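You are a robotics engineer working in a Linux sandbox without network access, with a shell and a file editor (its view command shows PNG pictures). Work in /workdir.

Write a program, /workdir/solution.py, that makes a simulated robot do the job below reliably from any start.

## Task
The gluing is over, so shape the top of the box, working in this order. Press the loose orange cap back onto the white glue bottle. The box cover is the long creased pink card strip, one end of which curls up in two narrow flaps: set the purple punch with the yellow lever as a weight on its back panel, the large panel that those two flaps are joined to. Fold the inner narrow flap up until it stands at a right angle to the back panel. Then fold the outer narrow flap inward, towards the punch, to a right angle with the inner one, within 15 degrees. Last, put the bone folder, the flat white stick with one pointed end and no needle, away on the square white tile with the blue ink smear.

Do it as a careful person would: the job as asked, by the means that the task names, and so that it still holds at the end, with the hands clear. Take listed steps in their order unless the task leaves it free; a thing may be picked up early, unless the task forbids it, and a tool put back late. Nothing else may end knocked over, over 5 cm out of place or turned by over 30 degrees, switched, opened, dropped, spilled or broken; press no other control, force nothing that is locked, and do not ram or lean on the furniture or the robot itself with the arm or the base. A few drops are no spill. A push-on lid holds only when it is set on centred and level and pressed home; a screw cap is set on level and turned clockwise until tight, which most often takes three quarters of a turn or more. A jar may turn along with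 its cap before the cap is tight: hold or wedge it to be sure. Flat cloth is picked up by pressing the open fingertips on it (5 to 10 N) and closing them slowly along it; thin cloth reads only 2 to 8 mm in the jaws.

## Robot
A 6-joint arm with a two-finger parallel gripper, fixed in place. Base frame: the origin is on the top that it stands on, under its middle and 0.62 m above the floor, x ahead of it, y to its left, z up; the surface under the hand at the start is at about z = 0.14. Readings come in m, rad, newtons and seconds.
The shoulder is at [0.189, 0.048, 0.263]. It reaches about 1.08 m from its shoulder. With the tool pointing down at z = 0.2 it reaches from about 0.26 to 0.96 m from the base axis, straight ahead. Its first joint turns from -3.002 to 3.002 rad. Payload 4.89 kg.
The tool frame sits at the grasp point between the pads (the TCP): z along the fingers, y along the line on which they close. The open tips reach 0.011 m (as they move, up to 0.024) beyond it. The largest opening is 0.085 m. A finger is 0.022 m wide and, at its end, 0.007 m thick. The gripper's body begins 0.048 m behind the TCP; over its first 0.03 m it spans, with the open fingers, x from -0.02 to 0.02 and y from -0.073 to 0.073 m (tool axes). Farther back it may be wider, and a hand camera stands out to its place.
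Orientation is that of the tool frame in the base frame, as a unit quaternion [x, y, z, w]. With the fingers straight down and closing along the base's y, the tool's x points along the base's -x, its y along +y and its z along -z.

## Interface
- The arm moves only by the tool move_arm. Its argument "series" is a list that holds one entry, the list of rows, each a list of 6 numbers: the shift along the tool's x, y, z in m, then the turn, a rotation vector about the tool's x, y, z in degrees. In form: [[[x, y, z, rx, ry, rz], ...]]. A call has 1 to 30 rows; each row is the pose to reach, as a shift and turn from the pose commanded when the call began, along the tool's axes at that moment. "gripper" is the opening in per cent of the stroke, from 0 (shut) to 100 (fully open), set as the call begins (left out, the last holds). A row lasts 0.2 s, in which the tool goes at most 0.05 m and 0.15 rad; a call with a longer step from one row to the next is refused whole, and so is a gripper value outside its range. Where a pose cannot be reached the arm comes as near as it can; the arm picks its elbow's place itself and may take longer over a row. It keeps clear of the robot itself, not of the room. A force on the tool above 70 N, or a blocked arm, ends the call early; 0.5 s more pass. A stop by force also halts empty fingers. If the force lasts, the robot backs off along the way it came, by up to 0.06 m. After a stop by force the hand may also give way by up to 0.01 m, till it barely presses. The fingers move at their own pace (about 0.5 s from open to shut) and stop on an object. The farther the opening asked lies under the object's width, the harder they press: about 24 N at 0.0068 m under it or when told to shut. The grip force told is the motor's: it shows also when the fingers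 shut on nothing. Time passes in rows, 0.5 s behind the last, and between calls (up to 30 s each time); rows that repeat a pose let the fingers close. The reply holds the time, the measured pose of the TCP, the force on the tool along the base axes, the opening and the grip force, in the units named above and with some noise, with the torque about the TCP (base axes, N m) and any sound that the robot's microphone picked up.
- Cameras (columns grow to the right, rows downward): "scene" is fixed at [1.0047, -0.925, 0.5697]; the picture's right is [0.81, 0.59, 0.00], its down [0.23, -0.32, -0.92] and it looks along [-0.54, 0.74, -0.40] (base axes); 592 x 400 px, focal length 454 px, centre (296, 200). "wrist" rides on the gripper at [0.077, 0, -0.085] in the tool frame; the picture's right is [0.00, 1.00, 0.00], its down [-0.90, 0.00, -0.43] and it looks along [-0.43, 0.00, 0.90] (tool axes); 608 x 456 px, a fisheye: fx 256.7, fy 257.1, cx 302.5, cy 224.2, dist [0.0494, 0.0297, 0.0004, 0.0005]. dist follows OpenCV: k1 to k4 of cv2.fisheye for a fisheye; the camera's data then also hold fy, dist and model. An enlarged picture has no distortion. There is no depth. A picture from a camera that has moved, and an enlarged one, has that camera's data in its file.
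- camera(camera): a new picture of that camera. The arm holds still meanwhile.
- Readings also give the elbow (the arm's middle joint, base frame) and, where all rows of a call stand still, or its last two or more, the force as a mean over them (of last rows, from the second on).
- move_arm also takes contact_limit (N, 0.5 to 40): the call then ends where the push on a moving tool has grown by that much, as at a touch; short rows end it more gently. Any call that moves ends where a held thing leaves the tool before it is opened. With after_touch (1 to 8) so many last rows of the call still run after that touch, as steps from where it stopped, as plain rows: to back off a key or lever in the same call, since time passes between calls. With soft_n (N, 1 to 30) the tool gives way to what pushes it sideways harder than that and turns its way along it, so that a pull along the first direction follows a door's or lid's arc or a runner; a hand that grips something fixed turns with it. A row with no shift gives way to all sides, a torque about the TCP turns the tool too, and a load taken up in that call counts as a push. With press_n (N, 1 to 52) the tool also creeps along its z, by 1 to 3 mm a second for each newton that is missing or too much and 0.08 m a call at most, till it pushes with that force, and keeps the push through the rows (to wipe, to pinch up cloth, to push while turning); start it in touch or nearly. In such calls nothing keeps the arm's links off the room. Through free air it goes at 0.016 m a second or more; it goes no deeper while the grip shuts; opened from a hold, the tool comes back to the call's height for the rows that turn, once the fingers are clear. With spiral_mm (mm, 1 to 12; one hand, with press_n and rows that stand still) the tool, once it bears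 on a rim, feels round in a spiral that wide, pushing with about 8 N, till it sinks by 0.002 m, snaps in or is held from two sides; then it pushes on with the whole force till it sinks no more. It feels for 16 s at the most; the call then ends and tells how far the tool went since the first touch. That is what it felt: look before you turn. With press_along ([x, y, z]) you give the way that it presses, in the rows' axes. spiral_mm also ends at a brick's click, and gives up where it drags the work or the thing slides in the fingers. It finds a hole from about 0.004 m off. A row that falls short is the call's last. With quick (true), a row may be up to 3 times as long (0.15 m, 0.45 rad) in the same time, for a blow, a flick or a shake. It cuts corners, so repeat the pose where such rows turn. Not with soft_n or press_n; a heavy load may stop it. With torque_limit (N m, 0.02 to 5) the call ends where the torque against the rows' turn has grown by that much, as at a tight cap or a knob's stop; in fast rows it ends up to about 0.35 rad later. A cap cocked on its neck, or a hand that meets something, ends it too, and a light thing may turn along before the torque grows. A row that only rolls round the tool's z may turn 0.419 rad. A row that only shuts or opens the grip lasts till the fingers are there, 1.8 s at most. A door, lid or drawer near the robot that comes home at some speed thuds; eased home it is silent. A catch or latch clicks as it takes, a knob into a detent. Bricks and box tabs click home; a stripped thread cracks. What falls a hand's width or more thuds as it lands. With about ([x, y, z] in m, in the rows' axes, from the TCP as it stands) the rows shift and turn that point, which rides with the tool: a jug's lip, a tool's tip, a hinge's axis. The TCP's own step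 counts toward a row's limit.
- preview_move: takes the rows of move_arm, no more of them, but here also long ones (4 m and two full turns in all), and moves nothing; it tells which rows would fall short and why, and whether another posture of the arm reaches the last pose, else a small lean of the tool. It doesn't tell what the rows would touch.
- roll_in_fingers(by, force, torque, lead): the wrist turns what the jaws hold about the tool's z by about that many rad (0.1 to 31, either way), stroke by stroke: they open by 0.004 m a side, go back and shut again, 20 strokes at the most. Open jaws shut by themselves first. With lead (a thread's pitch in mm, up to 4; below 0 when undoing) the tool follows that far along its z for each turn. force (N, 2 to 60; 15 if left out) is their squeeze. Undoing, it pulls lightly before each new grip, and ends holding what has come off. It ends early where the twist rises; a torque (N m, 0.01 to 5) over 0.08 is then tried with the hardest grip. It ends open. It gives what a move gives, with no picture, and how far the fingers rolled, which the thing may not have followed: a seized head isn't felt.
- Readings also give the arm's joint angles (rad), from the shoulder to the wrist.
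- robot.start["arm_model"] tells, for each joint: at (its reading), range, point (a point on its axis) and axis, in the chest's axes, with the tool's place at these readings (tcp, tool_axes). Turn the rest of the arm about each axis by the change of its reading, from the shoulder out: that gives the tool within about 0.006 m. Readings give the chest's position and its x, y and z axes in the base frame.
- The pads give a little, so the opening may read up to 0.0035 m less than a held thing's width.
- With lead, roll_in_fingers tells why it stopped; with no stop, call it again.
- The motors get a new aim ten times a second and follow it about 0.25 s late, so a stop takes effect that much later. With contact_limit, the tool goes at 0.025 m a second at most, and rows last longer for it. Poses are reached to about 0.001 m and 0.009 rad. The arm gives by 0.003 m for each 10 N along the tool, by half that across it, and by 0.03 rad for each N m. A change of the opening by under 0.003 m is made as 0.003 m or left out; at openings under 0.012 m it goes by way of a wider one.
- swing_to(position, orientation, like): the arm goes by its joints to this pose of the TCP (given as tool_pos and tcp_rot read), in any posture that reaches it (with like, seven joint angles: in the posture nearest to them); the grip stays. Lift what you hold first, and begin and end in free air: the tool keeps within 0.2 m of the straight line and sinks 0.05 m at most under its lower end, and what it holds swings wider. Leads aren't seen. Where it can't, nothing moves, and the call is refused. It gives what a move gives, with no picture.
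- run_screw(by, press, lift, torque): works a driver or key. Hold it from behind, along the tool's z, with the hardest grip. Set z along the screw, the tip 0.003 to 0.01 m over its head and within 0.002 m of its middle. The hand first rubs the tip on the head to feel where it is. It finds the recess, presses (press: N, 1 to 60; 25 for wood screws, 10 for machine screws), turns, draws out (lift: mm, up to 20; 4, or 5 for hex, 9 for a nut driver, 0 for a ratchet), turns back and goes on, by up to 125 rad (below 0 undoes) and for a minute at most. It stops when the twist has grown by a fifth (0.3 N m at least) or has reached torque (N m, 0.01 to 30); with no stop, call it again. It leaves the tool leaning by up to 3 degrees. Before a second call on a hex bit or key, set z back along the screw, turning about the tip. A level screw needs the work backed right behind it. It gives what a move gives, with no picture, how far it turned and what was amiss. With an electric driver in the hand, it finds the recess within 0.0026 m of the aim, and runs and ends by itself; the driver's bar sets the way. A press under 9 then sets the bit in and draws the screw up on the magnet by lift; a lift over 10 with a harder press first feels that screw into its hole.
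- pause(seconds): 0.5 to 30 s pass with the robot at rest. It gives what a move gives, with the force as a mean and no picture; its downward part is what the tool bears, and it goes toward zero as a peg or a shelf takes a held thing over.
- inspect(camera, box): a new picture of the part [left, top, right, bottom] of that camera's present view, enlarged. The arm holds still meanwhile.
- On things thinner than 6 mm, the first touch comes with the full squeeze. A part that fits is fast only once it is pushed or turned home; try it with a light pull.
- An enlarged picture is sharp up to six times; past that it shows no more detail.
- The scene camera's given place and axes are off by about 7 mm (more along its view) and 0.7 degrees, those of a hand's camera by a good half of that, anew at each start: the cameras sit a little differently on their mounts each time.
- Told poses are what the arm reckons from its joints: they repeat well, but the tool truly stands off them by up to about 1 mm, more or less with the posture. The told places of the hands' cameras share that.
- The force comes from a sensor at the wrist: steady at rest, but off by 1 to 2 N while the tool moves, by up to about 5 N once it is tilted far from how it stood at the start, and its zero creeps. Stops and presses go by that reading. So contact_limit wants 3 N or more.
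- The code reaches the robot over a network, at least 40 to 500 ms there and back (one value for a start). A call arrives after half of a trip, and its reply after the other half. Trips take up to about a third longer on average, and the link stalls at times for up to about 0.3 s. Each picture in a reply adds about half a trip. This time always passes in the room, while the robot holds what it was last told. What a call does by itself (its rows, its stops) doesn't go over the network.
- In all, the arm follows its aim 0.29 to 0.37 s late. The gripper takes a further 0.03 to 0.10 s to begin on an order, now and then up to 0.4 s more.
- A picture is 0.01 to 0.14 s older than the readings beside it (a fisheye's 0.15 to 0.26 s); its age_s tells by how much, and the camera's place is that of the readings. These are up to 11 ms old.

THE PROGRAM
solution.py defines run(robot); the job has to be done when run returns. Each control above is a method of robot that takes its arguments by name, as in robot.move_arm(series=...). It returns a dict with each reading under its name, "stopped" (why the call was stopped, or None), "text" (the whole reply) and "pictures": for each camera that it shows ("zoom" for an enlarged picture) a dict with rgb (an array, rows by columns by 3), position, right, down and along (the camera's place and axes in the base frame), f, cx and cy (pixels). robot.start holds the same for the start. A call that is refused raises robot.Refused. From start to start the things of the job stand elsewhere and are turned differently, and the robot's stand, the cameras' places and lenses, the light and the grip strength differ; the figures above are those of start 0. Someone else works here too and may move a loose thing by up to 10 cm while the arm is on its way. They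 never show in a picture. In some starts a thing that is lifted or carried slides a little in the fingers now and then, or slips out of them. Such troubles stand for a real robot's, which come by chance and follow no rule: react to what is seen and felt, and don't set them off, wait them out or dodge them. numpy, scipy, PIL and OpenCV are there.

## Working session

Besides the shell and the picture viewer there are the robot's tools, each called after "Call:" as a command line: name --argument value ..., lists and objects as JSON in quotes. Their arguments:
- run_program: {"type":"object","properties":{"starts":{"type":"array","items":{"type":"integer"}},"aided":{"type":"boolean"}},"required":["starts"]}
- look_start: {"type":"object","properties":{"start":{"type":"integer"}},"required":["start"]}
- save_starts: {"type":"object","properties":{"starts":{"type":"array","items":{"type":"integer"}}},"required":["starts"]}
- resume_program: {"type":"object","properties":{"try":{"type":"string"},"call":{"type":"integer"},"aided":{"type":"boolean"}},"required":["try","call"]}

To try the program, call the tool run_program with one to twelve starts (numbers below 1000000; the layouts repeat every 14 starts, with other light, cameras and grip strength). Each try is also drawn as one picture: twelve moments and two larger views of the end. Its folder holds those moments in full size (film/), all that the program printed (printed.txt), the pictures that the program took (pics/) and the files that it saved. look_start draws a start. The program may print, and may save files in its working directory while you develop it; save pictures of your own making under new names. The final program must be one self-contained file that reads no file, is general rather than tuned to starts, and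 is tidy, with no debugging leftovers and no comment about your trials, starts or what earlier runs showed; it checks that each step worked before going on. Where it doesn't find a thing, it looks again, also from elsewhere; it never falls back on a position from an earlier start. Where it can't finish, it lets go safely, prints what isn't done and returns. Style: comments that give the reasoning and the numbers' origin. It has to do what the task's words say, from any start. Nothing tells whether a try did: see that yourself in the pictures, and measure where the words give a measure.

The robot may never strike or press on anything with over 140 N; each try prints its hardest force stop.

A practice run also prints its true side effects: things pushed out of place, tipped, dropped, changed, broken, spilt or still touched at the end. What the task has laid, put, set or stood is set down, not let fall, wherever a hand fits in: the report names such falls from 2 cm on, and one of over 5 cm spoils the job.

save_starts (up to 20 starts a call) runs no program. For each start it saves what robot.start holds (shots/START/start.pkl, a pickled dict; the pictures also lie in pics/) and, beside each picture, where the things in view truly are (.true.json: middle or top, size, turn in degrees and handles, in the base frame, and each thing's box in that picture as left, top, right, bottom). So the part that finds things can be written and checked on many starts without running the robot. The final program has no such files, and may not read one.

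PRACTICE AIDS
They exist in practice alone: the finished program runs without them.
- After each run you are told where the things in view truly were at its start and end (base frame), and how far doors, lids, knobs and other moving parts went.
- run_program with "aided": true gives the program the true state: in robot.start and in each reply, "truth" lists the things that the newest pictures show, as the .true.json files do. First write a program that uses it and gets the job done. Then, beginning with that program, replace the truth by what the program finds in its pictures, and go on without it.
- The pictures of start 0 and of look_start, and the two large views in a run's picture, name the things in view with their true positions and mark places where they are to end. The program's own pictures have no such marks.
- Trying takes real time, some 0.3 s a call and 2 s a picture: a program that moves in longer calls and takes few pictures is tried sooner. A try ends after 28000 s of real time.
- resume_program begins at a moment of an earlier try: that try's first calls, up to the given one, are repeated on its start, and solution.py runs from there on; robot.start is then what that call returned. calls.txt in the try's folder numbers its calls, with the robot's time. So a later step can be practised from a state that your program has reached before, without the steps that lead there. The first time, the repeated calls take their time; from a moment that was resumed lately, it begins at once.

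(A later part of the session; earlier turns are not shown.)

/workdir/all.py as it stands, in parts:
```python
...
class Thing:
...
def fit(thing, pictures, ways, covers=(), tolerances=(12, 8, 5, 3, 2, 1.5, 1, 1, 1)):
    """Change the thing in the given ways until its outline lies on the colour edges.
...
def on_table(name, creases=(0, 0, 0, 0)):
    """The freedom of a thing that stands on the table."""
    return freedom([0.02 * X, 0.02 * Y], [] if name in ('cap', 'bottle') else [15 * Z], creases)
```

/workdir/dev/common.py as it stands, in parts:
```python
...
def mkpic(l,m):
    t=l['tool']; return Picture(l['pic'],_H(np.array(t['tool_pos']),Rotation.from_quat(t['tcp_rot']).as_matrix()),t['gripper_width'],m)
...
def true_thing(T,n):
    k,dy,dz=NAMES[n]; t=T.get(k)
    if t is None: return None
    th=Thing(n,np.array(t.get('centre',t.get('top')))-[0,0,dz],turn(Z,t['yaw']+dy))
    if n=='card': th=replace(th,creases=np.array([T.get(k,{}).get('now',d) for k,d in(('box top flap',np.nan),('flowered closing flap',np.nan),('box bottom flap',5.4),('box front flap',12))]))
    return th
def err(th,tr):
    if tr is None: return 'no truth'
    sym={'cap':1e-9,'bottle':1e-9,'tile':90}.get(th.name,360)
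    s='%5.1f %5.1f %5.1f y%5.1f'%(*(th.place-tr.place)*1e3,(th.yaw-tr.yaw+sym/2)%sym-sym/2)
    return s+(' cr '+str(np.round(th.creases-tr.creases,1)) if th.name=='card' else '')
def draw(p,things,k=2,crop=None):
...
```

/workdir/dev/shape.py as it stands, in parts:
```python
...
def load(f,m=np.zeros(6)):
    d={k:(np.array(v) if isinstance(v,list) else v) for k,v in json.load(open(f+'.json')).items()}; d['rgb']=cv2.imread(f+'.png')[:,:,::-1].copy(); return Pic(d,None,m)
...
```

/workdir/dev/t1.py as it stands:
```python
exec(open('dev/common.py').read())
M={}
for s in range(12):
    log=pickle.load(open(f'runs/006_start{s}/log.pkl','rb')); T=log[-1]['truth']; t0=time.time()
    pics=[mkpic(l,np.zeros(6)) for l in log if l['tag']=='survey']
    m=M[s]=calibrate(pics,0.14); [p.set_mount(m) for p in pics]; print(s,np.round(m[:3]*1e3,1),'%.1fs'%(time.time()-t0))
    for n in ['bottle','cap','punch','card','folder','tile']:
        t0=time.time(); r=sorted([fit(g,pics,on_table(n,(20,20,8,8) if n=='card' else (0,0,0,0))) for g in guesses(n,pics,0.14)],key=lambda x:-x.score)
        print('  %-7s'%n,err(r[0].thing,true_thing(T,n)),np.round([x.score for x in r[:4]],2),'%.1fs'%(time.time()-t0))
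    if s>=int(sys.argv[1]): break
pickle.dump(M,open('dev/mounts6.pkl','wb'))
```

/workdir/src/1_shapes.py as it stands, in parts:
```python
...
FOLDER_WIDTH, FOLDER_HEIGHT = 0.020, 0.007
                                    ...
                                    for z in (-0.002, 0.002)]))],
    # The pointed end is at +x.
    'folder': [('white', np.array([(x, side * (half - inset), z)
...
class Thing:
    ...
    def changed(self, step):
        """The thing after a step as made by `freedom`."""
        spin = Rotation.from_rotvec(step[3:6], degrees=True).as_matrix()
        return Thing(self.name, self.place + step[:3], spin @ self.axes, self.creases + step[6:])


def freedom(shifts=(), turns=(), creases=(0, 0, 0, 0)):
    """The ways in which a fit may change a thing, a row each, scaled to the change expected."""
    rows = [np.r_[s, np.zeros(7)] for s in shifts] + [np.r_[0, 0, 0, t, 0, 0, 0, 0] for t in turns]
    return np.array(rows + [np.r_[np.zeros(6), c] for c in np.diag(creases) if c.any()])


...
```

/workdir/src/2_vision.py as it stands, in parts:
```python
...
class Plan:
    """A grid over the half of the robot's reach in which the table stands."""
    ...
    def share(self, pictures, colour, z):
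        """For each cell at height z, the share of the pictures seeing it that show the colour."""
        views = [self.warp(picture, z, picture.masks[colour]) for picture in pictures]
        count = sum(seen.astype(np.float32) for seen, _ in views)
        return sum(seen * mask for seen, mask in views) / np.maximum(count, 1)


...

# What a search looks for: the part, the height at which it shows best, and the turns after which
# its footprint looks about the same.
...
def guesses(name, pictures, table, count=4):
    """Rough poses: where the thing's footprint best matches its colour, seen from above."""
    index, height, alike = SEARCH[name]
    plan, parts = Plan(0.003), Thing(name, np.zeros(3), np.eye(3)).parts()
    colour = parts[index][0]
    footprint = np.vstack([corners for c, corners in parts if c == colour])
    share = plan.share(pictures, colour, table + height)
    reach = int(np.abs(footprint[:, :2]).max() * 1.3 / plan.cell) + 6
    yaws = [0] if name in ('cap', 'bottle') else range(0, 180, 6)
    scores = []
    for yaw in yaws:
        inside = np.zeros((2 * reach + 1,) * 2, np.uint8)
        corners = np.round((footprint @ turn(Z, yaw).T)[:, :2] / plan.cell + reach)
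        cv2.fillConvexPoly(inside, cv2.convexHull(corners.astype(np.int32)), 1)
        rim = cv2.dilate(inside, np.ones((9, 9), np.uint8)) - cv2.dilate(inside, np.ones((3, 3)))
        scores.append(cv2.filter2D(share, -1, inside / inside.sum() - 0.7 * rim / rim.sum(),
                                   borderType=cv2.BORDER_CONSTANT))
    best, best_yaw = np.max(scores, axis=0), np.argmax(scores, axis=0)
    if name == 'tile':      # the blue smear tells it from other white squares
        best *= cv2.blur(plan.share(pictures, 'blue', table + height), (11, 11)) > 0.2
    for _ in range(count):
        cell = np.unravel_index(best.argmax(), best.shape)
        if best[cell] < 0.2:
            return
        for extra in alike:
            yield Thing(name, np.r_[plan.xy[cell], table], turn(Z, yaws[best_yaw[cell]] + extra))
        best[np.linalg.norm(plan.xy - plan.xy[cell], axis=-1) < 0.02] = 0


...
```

View /workdir/dev/a.png

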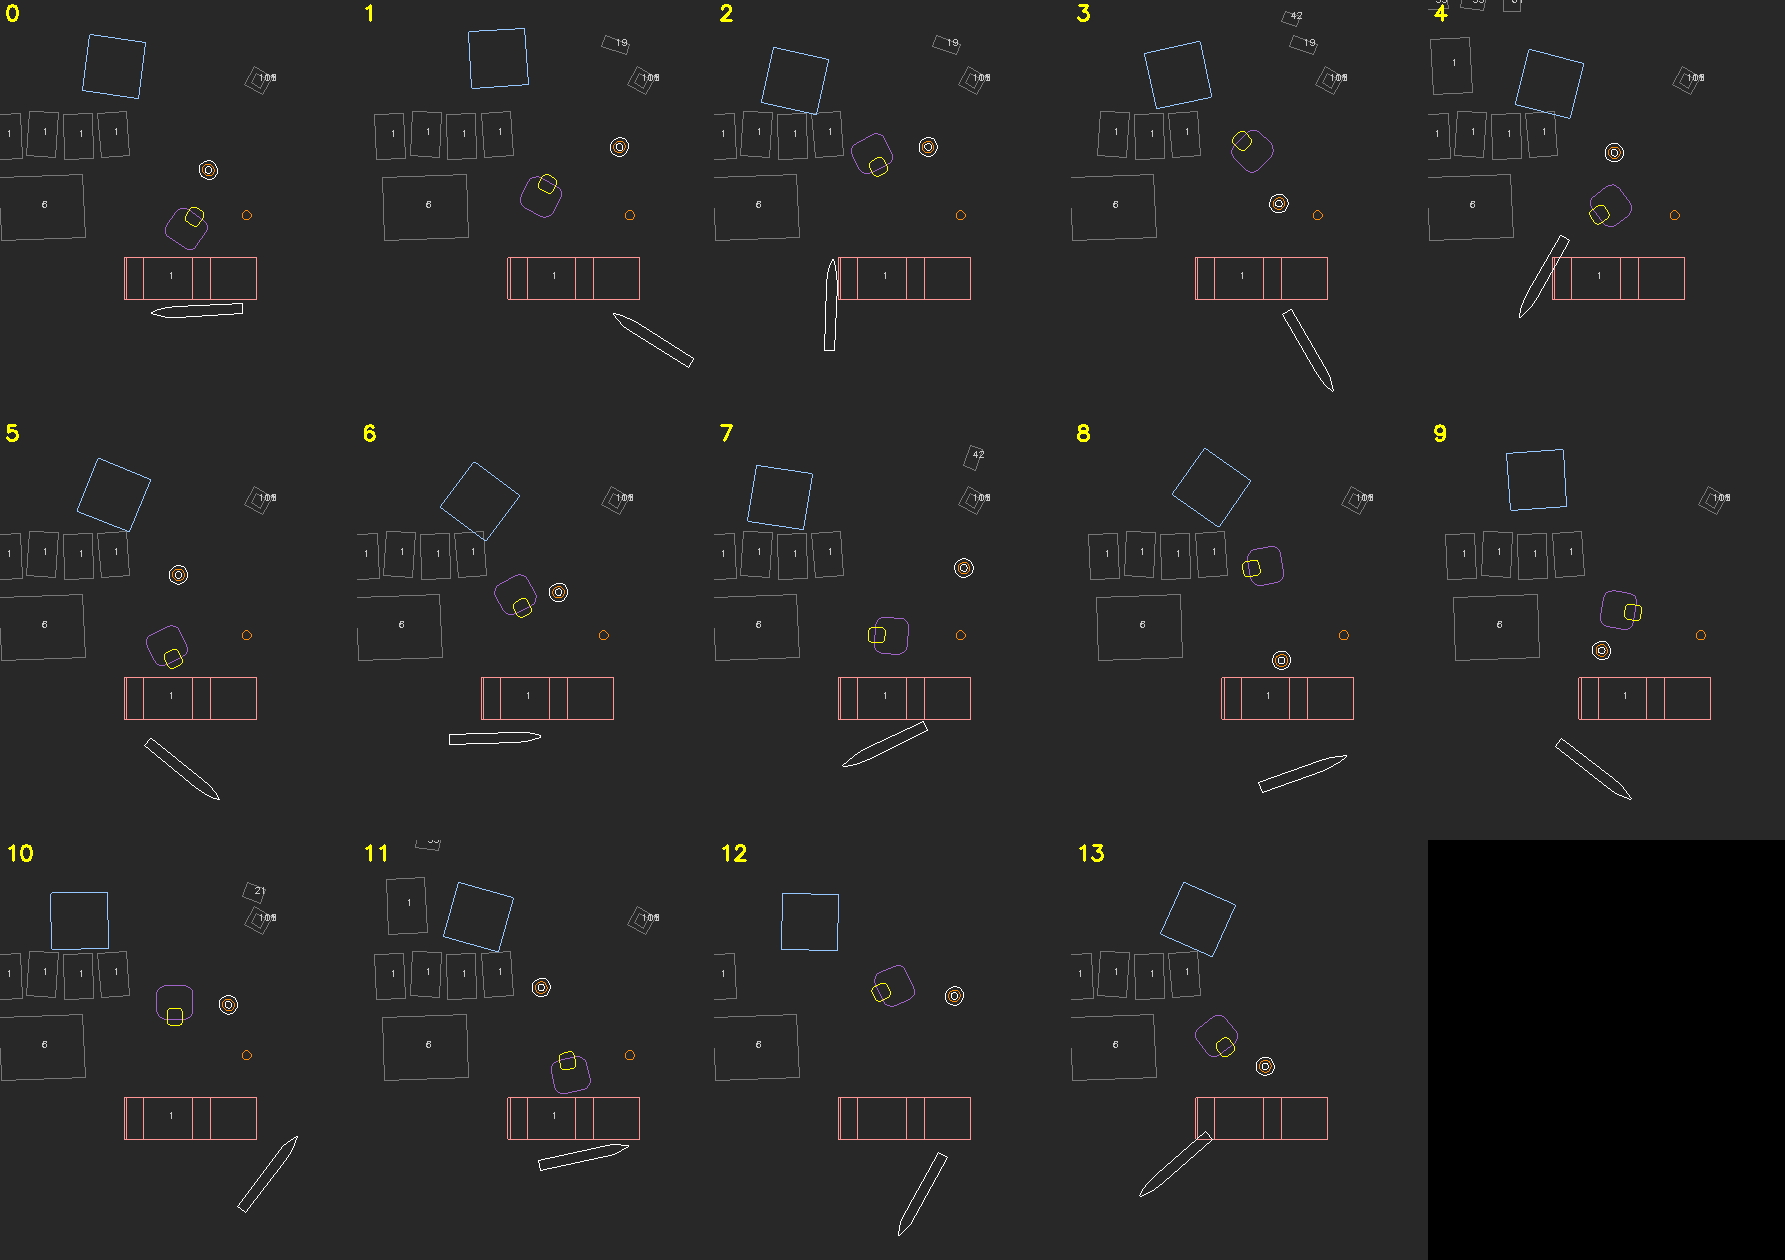

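```bash
cd /workdir; cat > dev/t2.py <<'E'
exec(open('dev/common.py').read())
M=pickle.load(open('dev/mounts6.pkl','rb'))
n=sys.argv[1]; rows=[]
for s in map(int,sys.argv[3:]):
    log=pickle.load(open(f'runs/006_start{s}/log.pkl','rb')); T=log[-1]['truth']
    T={}
    for l in log: T.update(l['truth'])
    pics=[mkpic(l,M[s]) for l in log if l['tag']=='survey']
    th=true_thing(T,n)
    rows.append(np.hstack([draw(p,[th],k=int(sys.argv[2]),crop=260) for p in pics]))
    r=fit(th,pics,on_table(n)); print(s,err(r.thing,th),r.score,[round(fit(th,[p],on_table(n)).score,2) for p in pics])
cv2.imwrite('dev/a.png',np.vstack(rows))
E
python3 dev/t2.py bottle 2 0 1 5 8
```

```text
0  -0.4  -0.1   0.0 y  0.0 0.8391220608137726 [np.float64(0.83), np.float64(0.94), np.float64(0.95), np.float64(0.63), np.float64(0.87), np.float64(0.92)]
1  -0.0  -0.6   0.0 y  0.0 0.6730547556251638 [np.float64(0.54), np.float64(0.82), np.float64(0.8), np.float64(0.5), np.float64(0.64), np.float64(0.8)]
5  -0.7  -0.9   0.0 y  0.0 0.8508240518711393 [np.float64(0.75), np.float64(0.83), np.float64(0.81), np.float64(0.79), np.float64(0.94), np.float64(0.92)]
8  -0.5  -0.7   0.0 y  0.0 0.7434066953921219 [np.float64(0.49), np.float64(0.78), np.float64(0.89), np.float64(0.66), np.float64(0.72), np.float64(0.82)]
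```

View /workdir/dev/a.png

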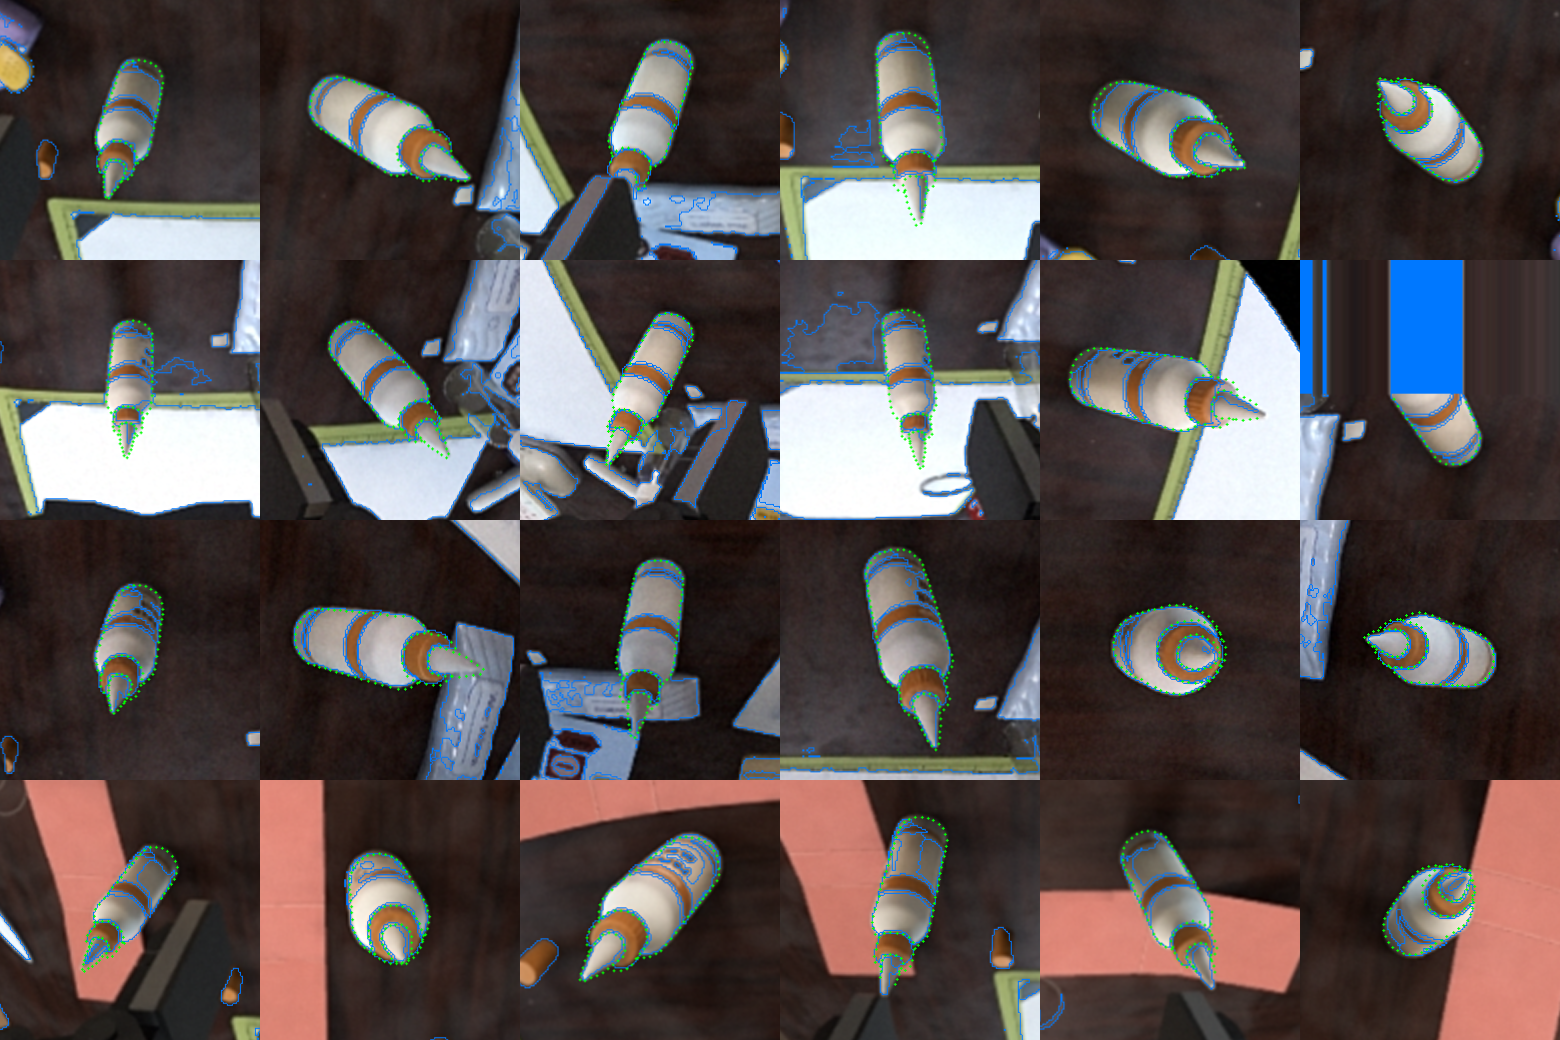

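```bash
cd /workdir; python3 - <<'E'
s=open('src/2_vision.py').read()
a=s.index("# What a search looks for"); b=s.index("    reach = int(np.abs(footprint")
s=s[:a]+'''# What a search looks for: the heights at which a thing's lowest part shows, and the turns after
# which its footprint looks about the same.
SEARCH = {'cap': ((0.015,), (0,)), 'bottle': ((0.03, 0.055, 0.08), (0,)), 'tile': ((0.007,), (0,)),
          'punch': ((0.022,), (0, 90, 180, 270)), 'card': ((0.005,), (0, 180)),
          'folder': ((0.004,), (0, 180))}


def guesses(name, pictures, table, count=4):
    """Rough poses: where the thing's footprint best matches its colour, seen from above."""
    heights, alike = SEARCH[name]
    plan, parts = Plan(0.003), Thing(name, np.zeros(3), np.eye(3)).parts()
    colour = parts[0][0]
    footprint = np.vstack([corners for c, corners in parts if c == colour])
    share = np.prod([plan.share(pictures, colour, table + height) for height in heights], axis=0)
'''+s[b:]
s=s.replace("plan.share(pictures, 'blue', table + height)","plan.share(pictures, 'blue', table + TILE_HEIGHT)")
s=s.replace("return sum(seen * mask for seen, mask in views) / np.maximum(count, 1)","return sum(seen * mask for seen, mask in views) / (count + 0.3)")
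s=s.replace('''"""For each cell at height z, the share of the pictures seeing it that show the colour."""''','''"""For each cell at height z, the share of the pictures seeing it that show the colour;
        a little less where only few see it."""''')
s=s.replace("if best[cell] < 0.2:","if best[cell] < 0.15:")
open('src/2_vision.py','w').write(s)
E
python3 dev/t1.py 11 | grep -E "bottle|folder|^[0-9]"
```

```text
0 [2.9 1.3 6.1] 5.8s
  bottle   -0.5  -0.0   0.0 y  0.0 [0.84 0.1  0.08 0.05] 0.9s
  folder    1.8  -1.0   0.5 y -0.0 [0.97 0.85 0.84 0.81] 0.6s
1 [ 2.  -1.2 -7.3] 4.7s
  bottle    0.1  -0.5   0.0 y -0.0 [0.67 0.09 0.07 0.07] 0.7s
  folder    0.4  -1.8   0.5 y  0.4 [0.99 0.99 0.98 0.88] 0.6s
2 [ 3.2 -2.4 -2.5] 4.0s
  bottle    1.0   0.5   0.0 y -0.0 [0.78 0.14 0.08 0.07] 0.8s
  folder    0.9   0.7   0.5 y  0.4 [0.89 0.8  0.79 0.78] 0.7s
3 [ 4.2  0.2 -9.4] 5.1s
  bottle   -0.3  -0.3   0.0 y  0.0 [0.83 0.1  0.08 0.08] 1.0s
  folder   -2.4   3.2   0.5 y -0.3 [0.99 0.98 0.91 0.88] 0.6s
4 [-3.3  4.3 -8.4] 5.5s
  bottle    1.0  -0.7   0.0 y  0.0 [0.83 0.1  0.08 0.08] 1.0s
  folder    3.1   3.7   0.5 y  0.1 [0.83 0.76 0.69 0.65] 0.6s
5 [ 2.  -0.2  5.5] 5.2s
  bottle   -0.7  -0.9   0.0 y -0.0 [0.85 0.11 0.07 0.05] 1.1s
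  folder   -3.6   0.9   0.5 y  0.2 [0.98 0.91 0.86 0.84] 0.6s
6 [ 0.7  2.6 -1.5] 5.4s
  bottle   -0.9  -0.7   0.0 y -0.0 [0.82 0.12 0.08 0.07] 1.0s
  folder   -2.0  -2.0   0.5 y  0.8 [0.97 0.94 0.9  0.89] 0.6s
7 [-0.4  0.8 -5.3] 5.0s
  bottle    0.7  -0.3   0.0 y -0.0 [0.59 0.22 0.09 0.07] 0.9s
  folder    4.0   0.7   0.5 y  0.4 [0.93 0.89 0.82 0.81] 0.8s
8 [-1.2 -0.  -0.3] 5.7s
  bottle   -0.5  -0.7   0.0 y  0.0 [0.75 0.11 0.11 0.06] 1.0s
  folder   -3.0  -3.1   0.5 y  0.4 [0.92 0.86 0.81 0.8 ] 0.6s
9 [0.4 1.7 0.4] 4.7s
  bottle   -0.8  -0.5   0.0 y  0.0 [0.79 0.1  0.08 0.05] 1.1s
  folder   -3.8   1.2   0.5 y  0.3 [1.   0.9  0.89 0.89] 0.7s
10 [-1.1  2.2 -6. ] 5.5s
  bottle   -1.0  -0.9   0.0 y -0.0 [0.82 0.18 0.1  0.09] 1.1s
  folder   -2.1  -3.2   0.5 y  0.5 [0.9  0.82 0.8  0.78] 0.6s
11 [-1.2 -1.6  1.4] 5.5s
  bottle   -0.3  -1.1   0.0 y -0.0 [0.86 0.08 0.07 0.06] 0.9s
  folder   -3.4  -3.0   0.5 y -0.2 [0.87 0.81 0.8  0.79] 0.6s
```

```bash
cd /workdir; sed -i 's/crop=260/crop=int(__import__("os").environ.get("C",260))/' dev/t2.py; C=380 python3 dev/t2.py folder 2 0 4 5; python3 -c "
import cv2; im=cv2.imread('dev/a.png'); cv2.imwrite('dev/a.png',im[:,380:380*5])"
```

```text
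0   1.7  -1.3   0.0 y -0.0 0.9591412256331527 [np.float64(0.92), np.float64(0.99), np.float64(0.0), np.float64(0.98), np.float64(0.96), np.float64(0.99)]
4   2.6   2.7   0.0 y  0.1 0.8387439157165635 [np.float64(0.94), np.float64(0.66), np.float64(0.77), np.float64(0.88), np.float64(0.86), np.float64(0.77)]
5  -2.9   0.0   0.0 y  0.2 0.9780427951989092 [np.float64(0.98), np.float64(0.99), np.float64(0.0), np.float64(0.98), np.float64(0.98), np.float64(0.99)]
```

View /workdir/dev/a.png

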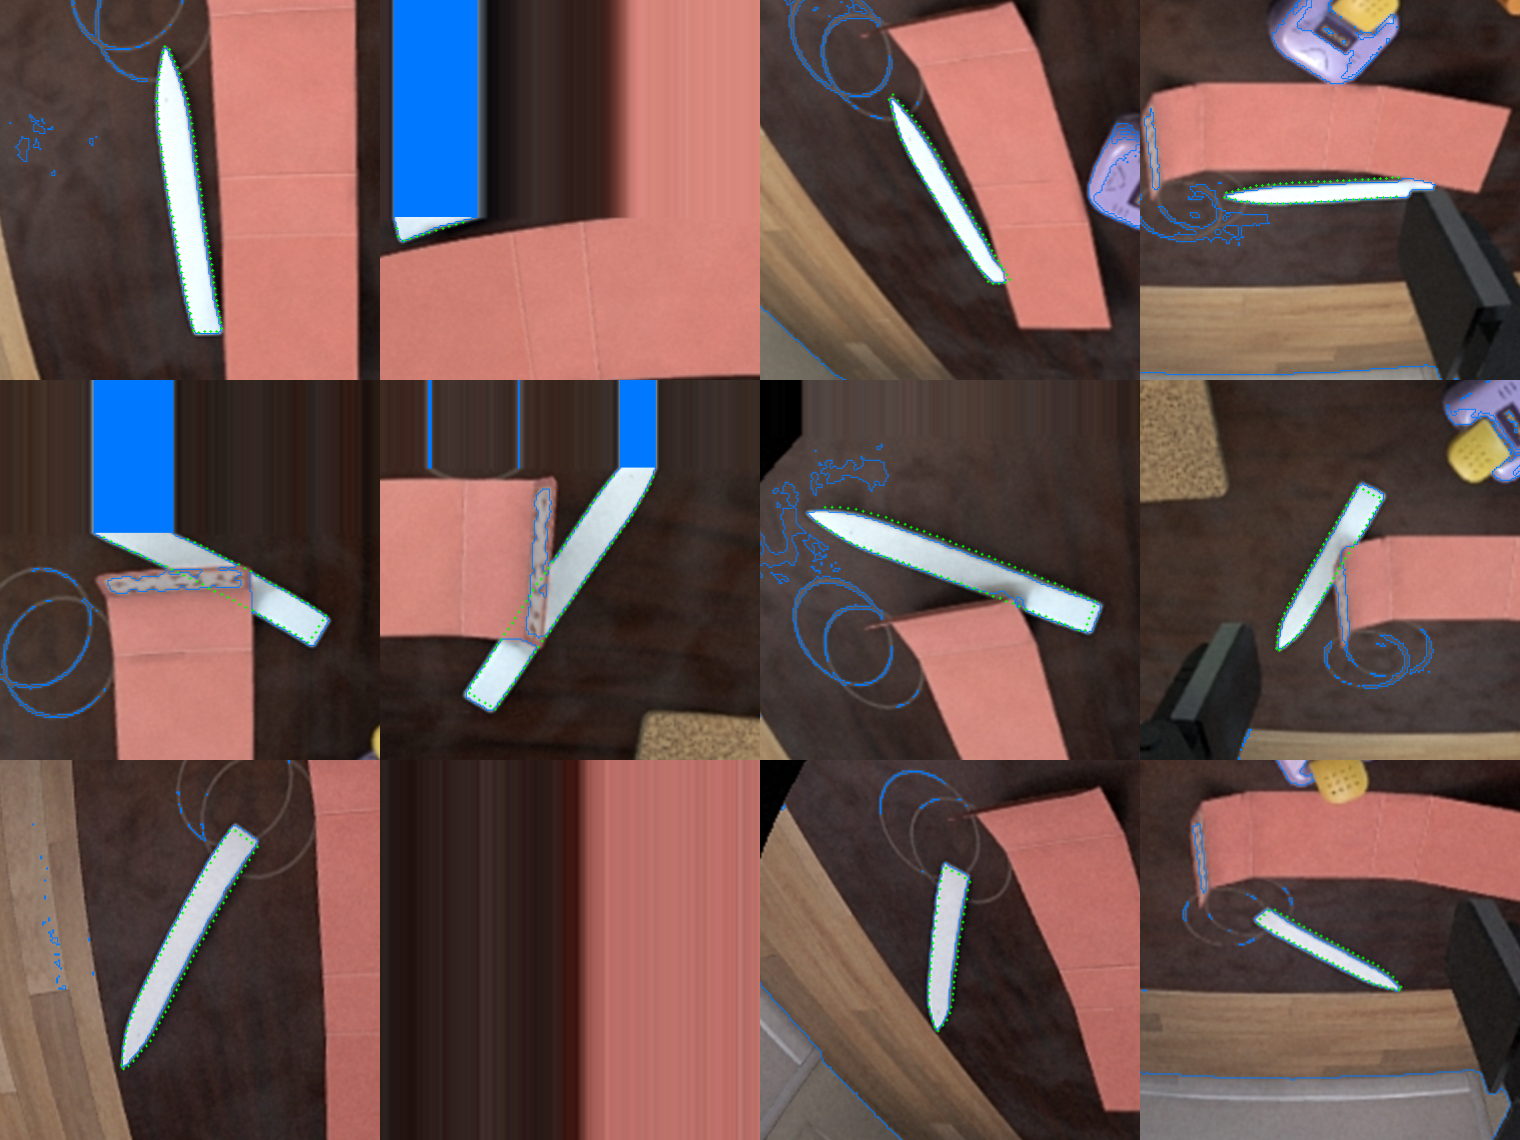

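```bash
cd /workdir; python3 - <<'E'
s=open('src/1_shapes.py').read()
a=s.index("    # The pointed end is at +x."); b=s.index("    'tile':")
s=s[:a]+'''    # The pointed end is at +x.  The lower half of the sides lies in shade.
    'folder': [('white', np.array([(x, side * half, z)
                                   for x, half in ((-0.0885, 0.0095), (0.04, 0.0102), (0.06, 0.009),
                                                   (0.075, 0.0055), (0.0885, 0.001))
                                   for side in (-1, 1) for z in (0.004, FOLDER_HEIGHT - 0.001)]))],
'''+s[b:]
open('src/1_shapes.py','w').write(s)
E
python3 dev/t2.py folder 2 0 1 2 3 4 5 6 7 8 9 | cut -c1-60
cat > dev/t3.py <<'E'
exec(open('dev/common.py').read())
M=pickle.load(open('dev/mounts6.pkl','rb'))
log=pickle.load(open('runs/007_start0/log.pkl','rb')); rows=[]
for tag in('inner','outer'):
    L=[l for l in log if l['tag']==tag]; T={}
    for l in L: T.update(l['truth'])
    pics=[mkpic(l,M[0]) for l in L]; th=true_thing(T,'card'); pu=true_thing(T,'punch'); print(th.creases,th.place,th.yaw)
    ways=freedom([.003*X,.003*Y],[2*Z],(15,15,3,3))
    for sel in ([0],[1],[2],[0,1,2]):
        r=fit(th.changed(np.r_[.002,0,0,0,0,0,-8,8,0,0]),[pics[i] for i in sel],ways,[pu]); print(tag,sel,err(r.thing,th),round(r.score,2))
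    rows.append(np.hstack([draw(p,[th],k=2)[100:760,250:900] for p in pics]))
cv2.imwrite('dev/a.png',np.vstack(rows))
E
python3 dev/t3.py
```

```text
0  -0.6  -0.5   0.0 y -0.1 0.9749908952294297 [np.float64(0.
1  -0.7  -0.5   0.0 y  0.5 0.9695421703677807 [np.float64(0.
2   1.1   1.8   0.0 y  0.3 0.8640896872931665 [np.float64(0.
3  -1.2   0.9   0.0 y -0.4 0.9937644831643105 [np.float64(0.
4   1.2   0.2   0.0 y  0.1 0.8223524437835887 [np.float64(0.
5  -1.0  -0.3   0.0 y -0.0 0.9938623841762998 [np.float64(0.
6  -0.8  -1.1   0.0 y  0.6 0.9930851654756815 [np.float64(0.
7   0.5  -0.1   0.0 y  0.2 0.9632065330411616 [np.float64(0.
8  -0.7  -1.3   0.0 y  0.2 0.9539718206039034 [np.float64(0.
9  -1.6   0.4   0.0 y  0.2 0.9937106918238994 [np.float64(0.
[89.8 57.   5.  11.8] [ 0.651 -0.471  0.14 ] 0.0
inner [0]  -1.1  -0.6   0.0 y  0.4 cr [-1.1  8.  -0.1  0.2] 0.96
inner [1]  -1.1  -0.3   0.0 y  0.0 cr [-0.4 -2.8  0.2  0.1] 0.99
inner [2]  -0.8   0.8   0.0 y  0.3 cr [-1.3 -5.   0.   0. ] 0.89
inner [0, 1, 2]  -0.9  -0.3   0.0 y  0.1 cr [-1.2 -0.3  0.  -0.1] 0.92
[90.6 92.5  4.8 11.7] [ 0.651 -0.471  0.14 ] 0.0
outer [0]  -1.4  -0.8   0.0 y  0.5 cr [-1.1  8.  -0.1  0. ] 0.95
outer [1]  -0.8  -0.2   0.0 y  0.0 cr [-0.1 -1.4 -0.2 -0.1] 0.99
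outer [2]  -0.6   0.9   0.0 y  0.3 cr [-1.6 -8.9  0.   0. ] 0.99
outer [0, 1, 2]  -0.7  -0.3   0.0 y  0.2 cr [-1.9 -4.3 -0.2 -0.1] 0.93
```

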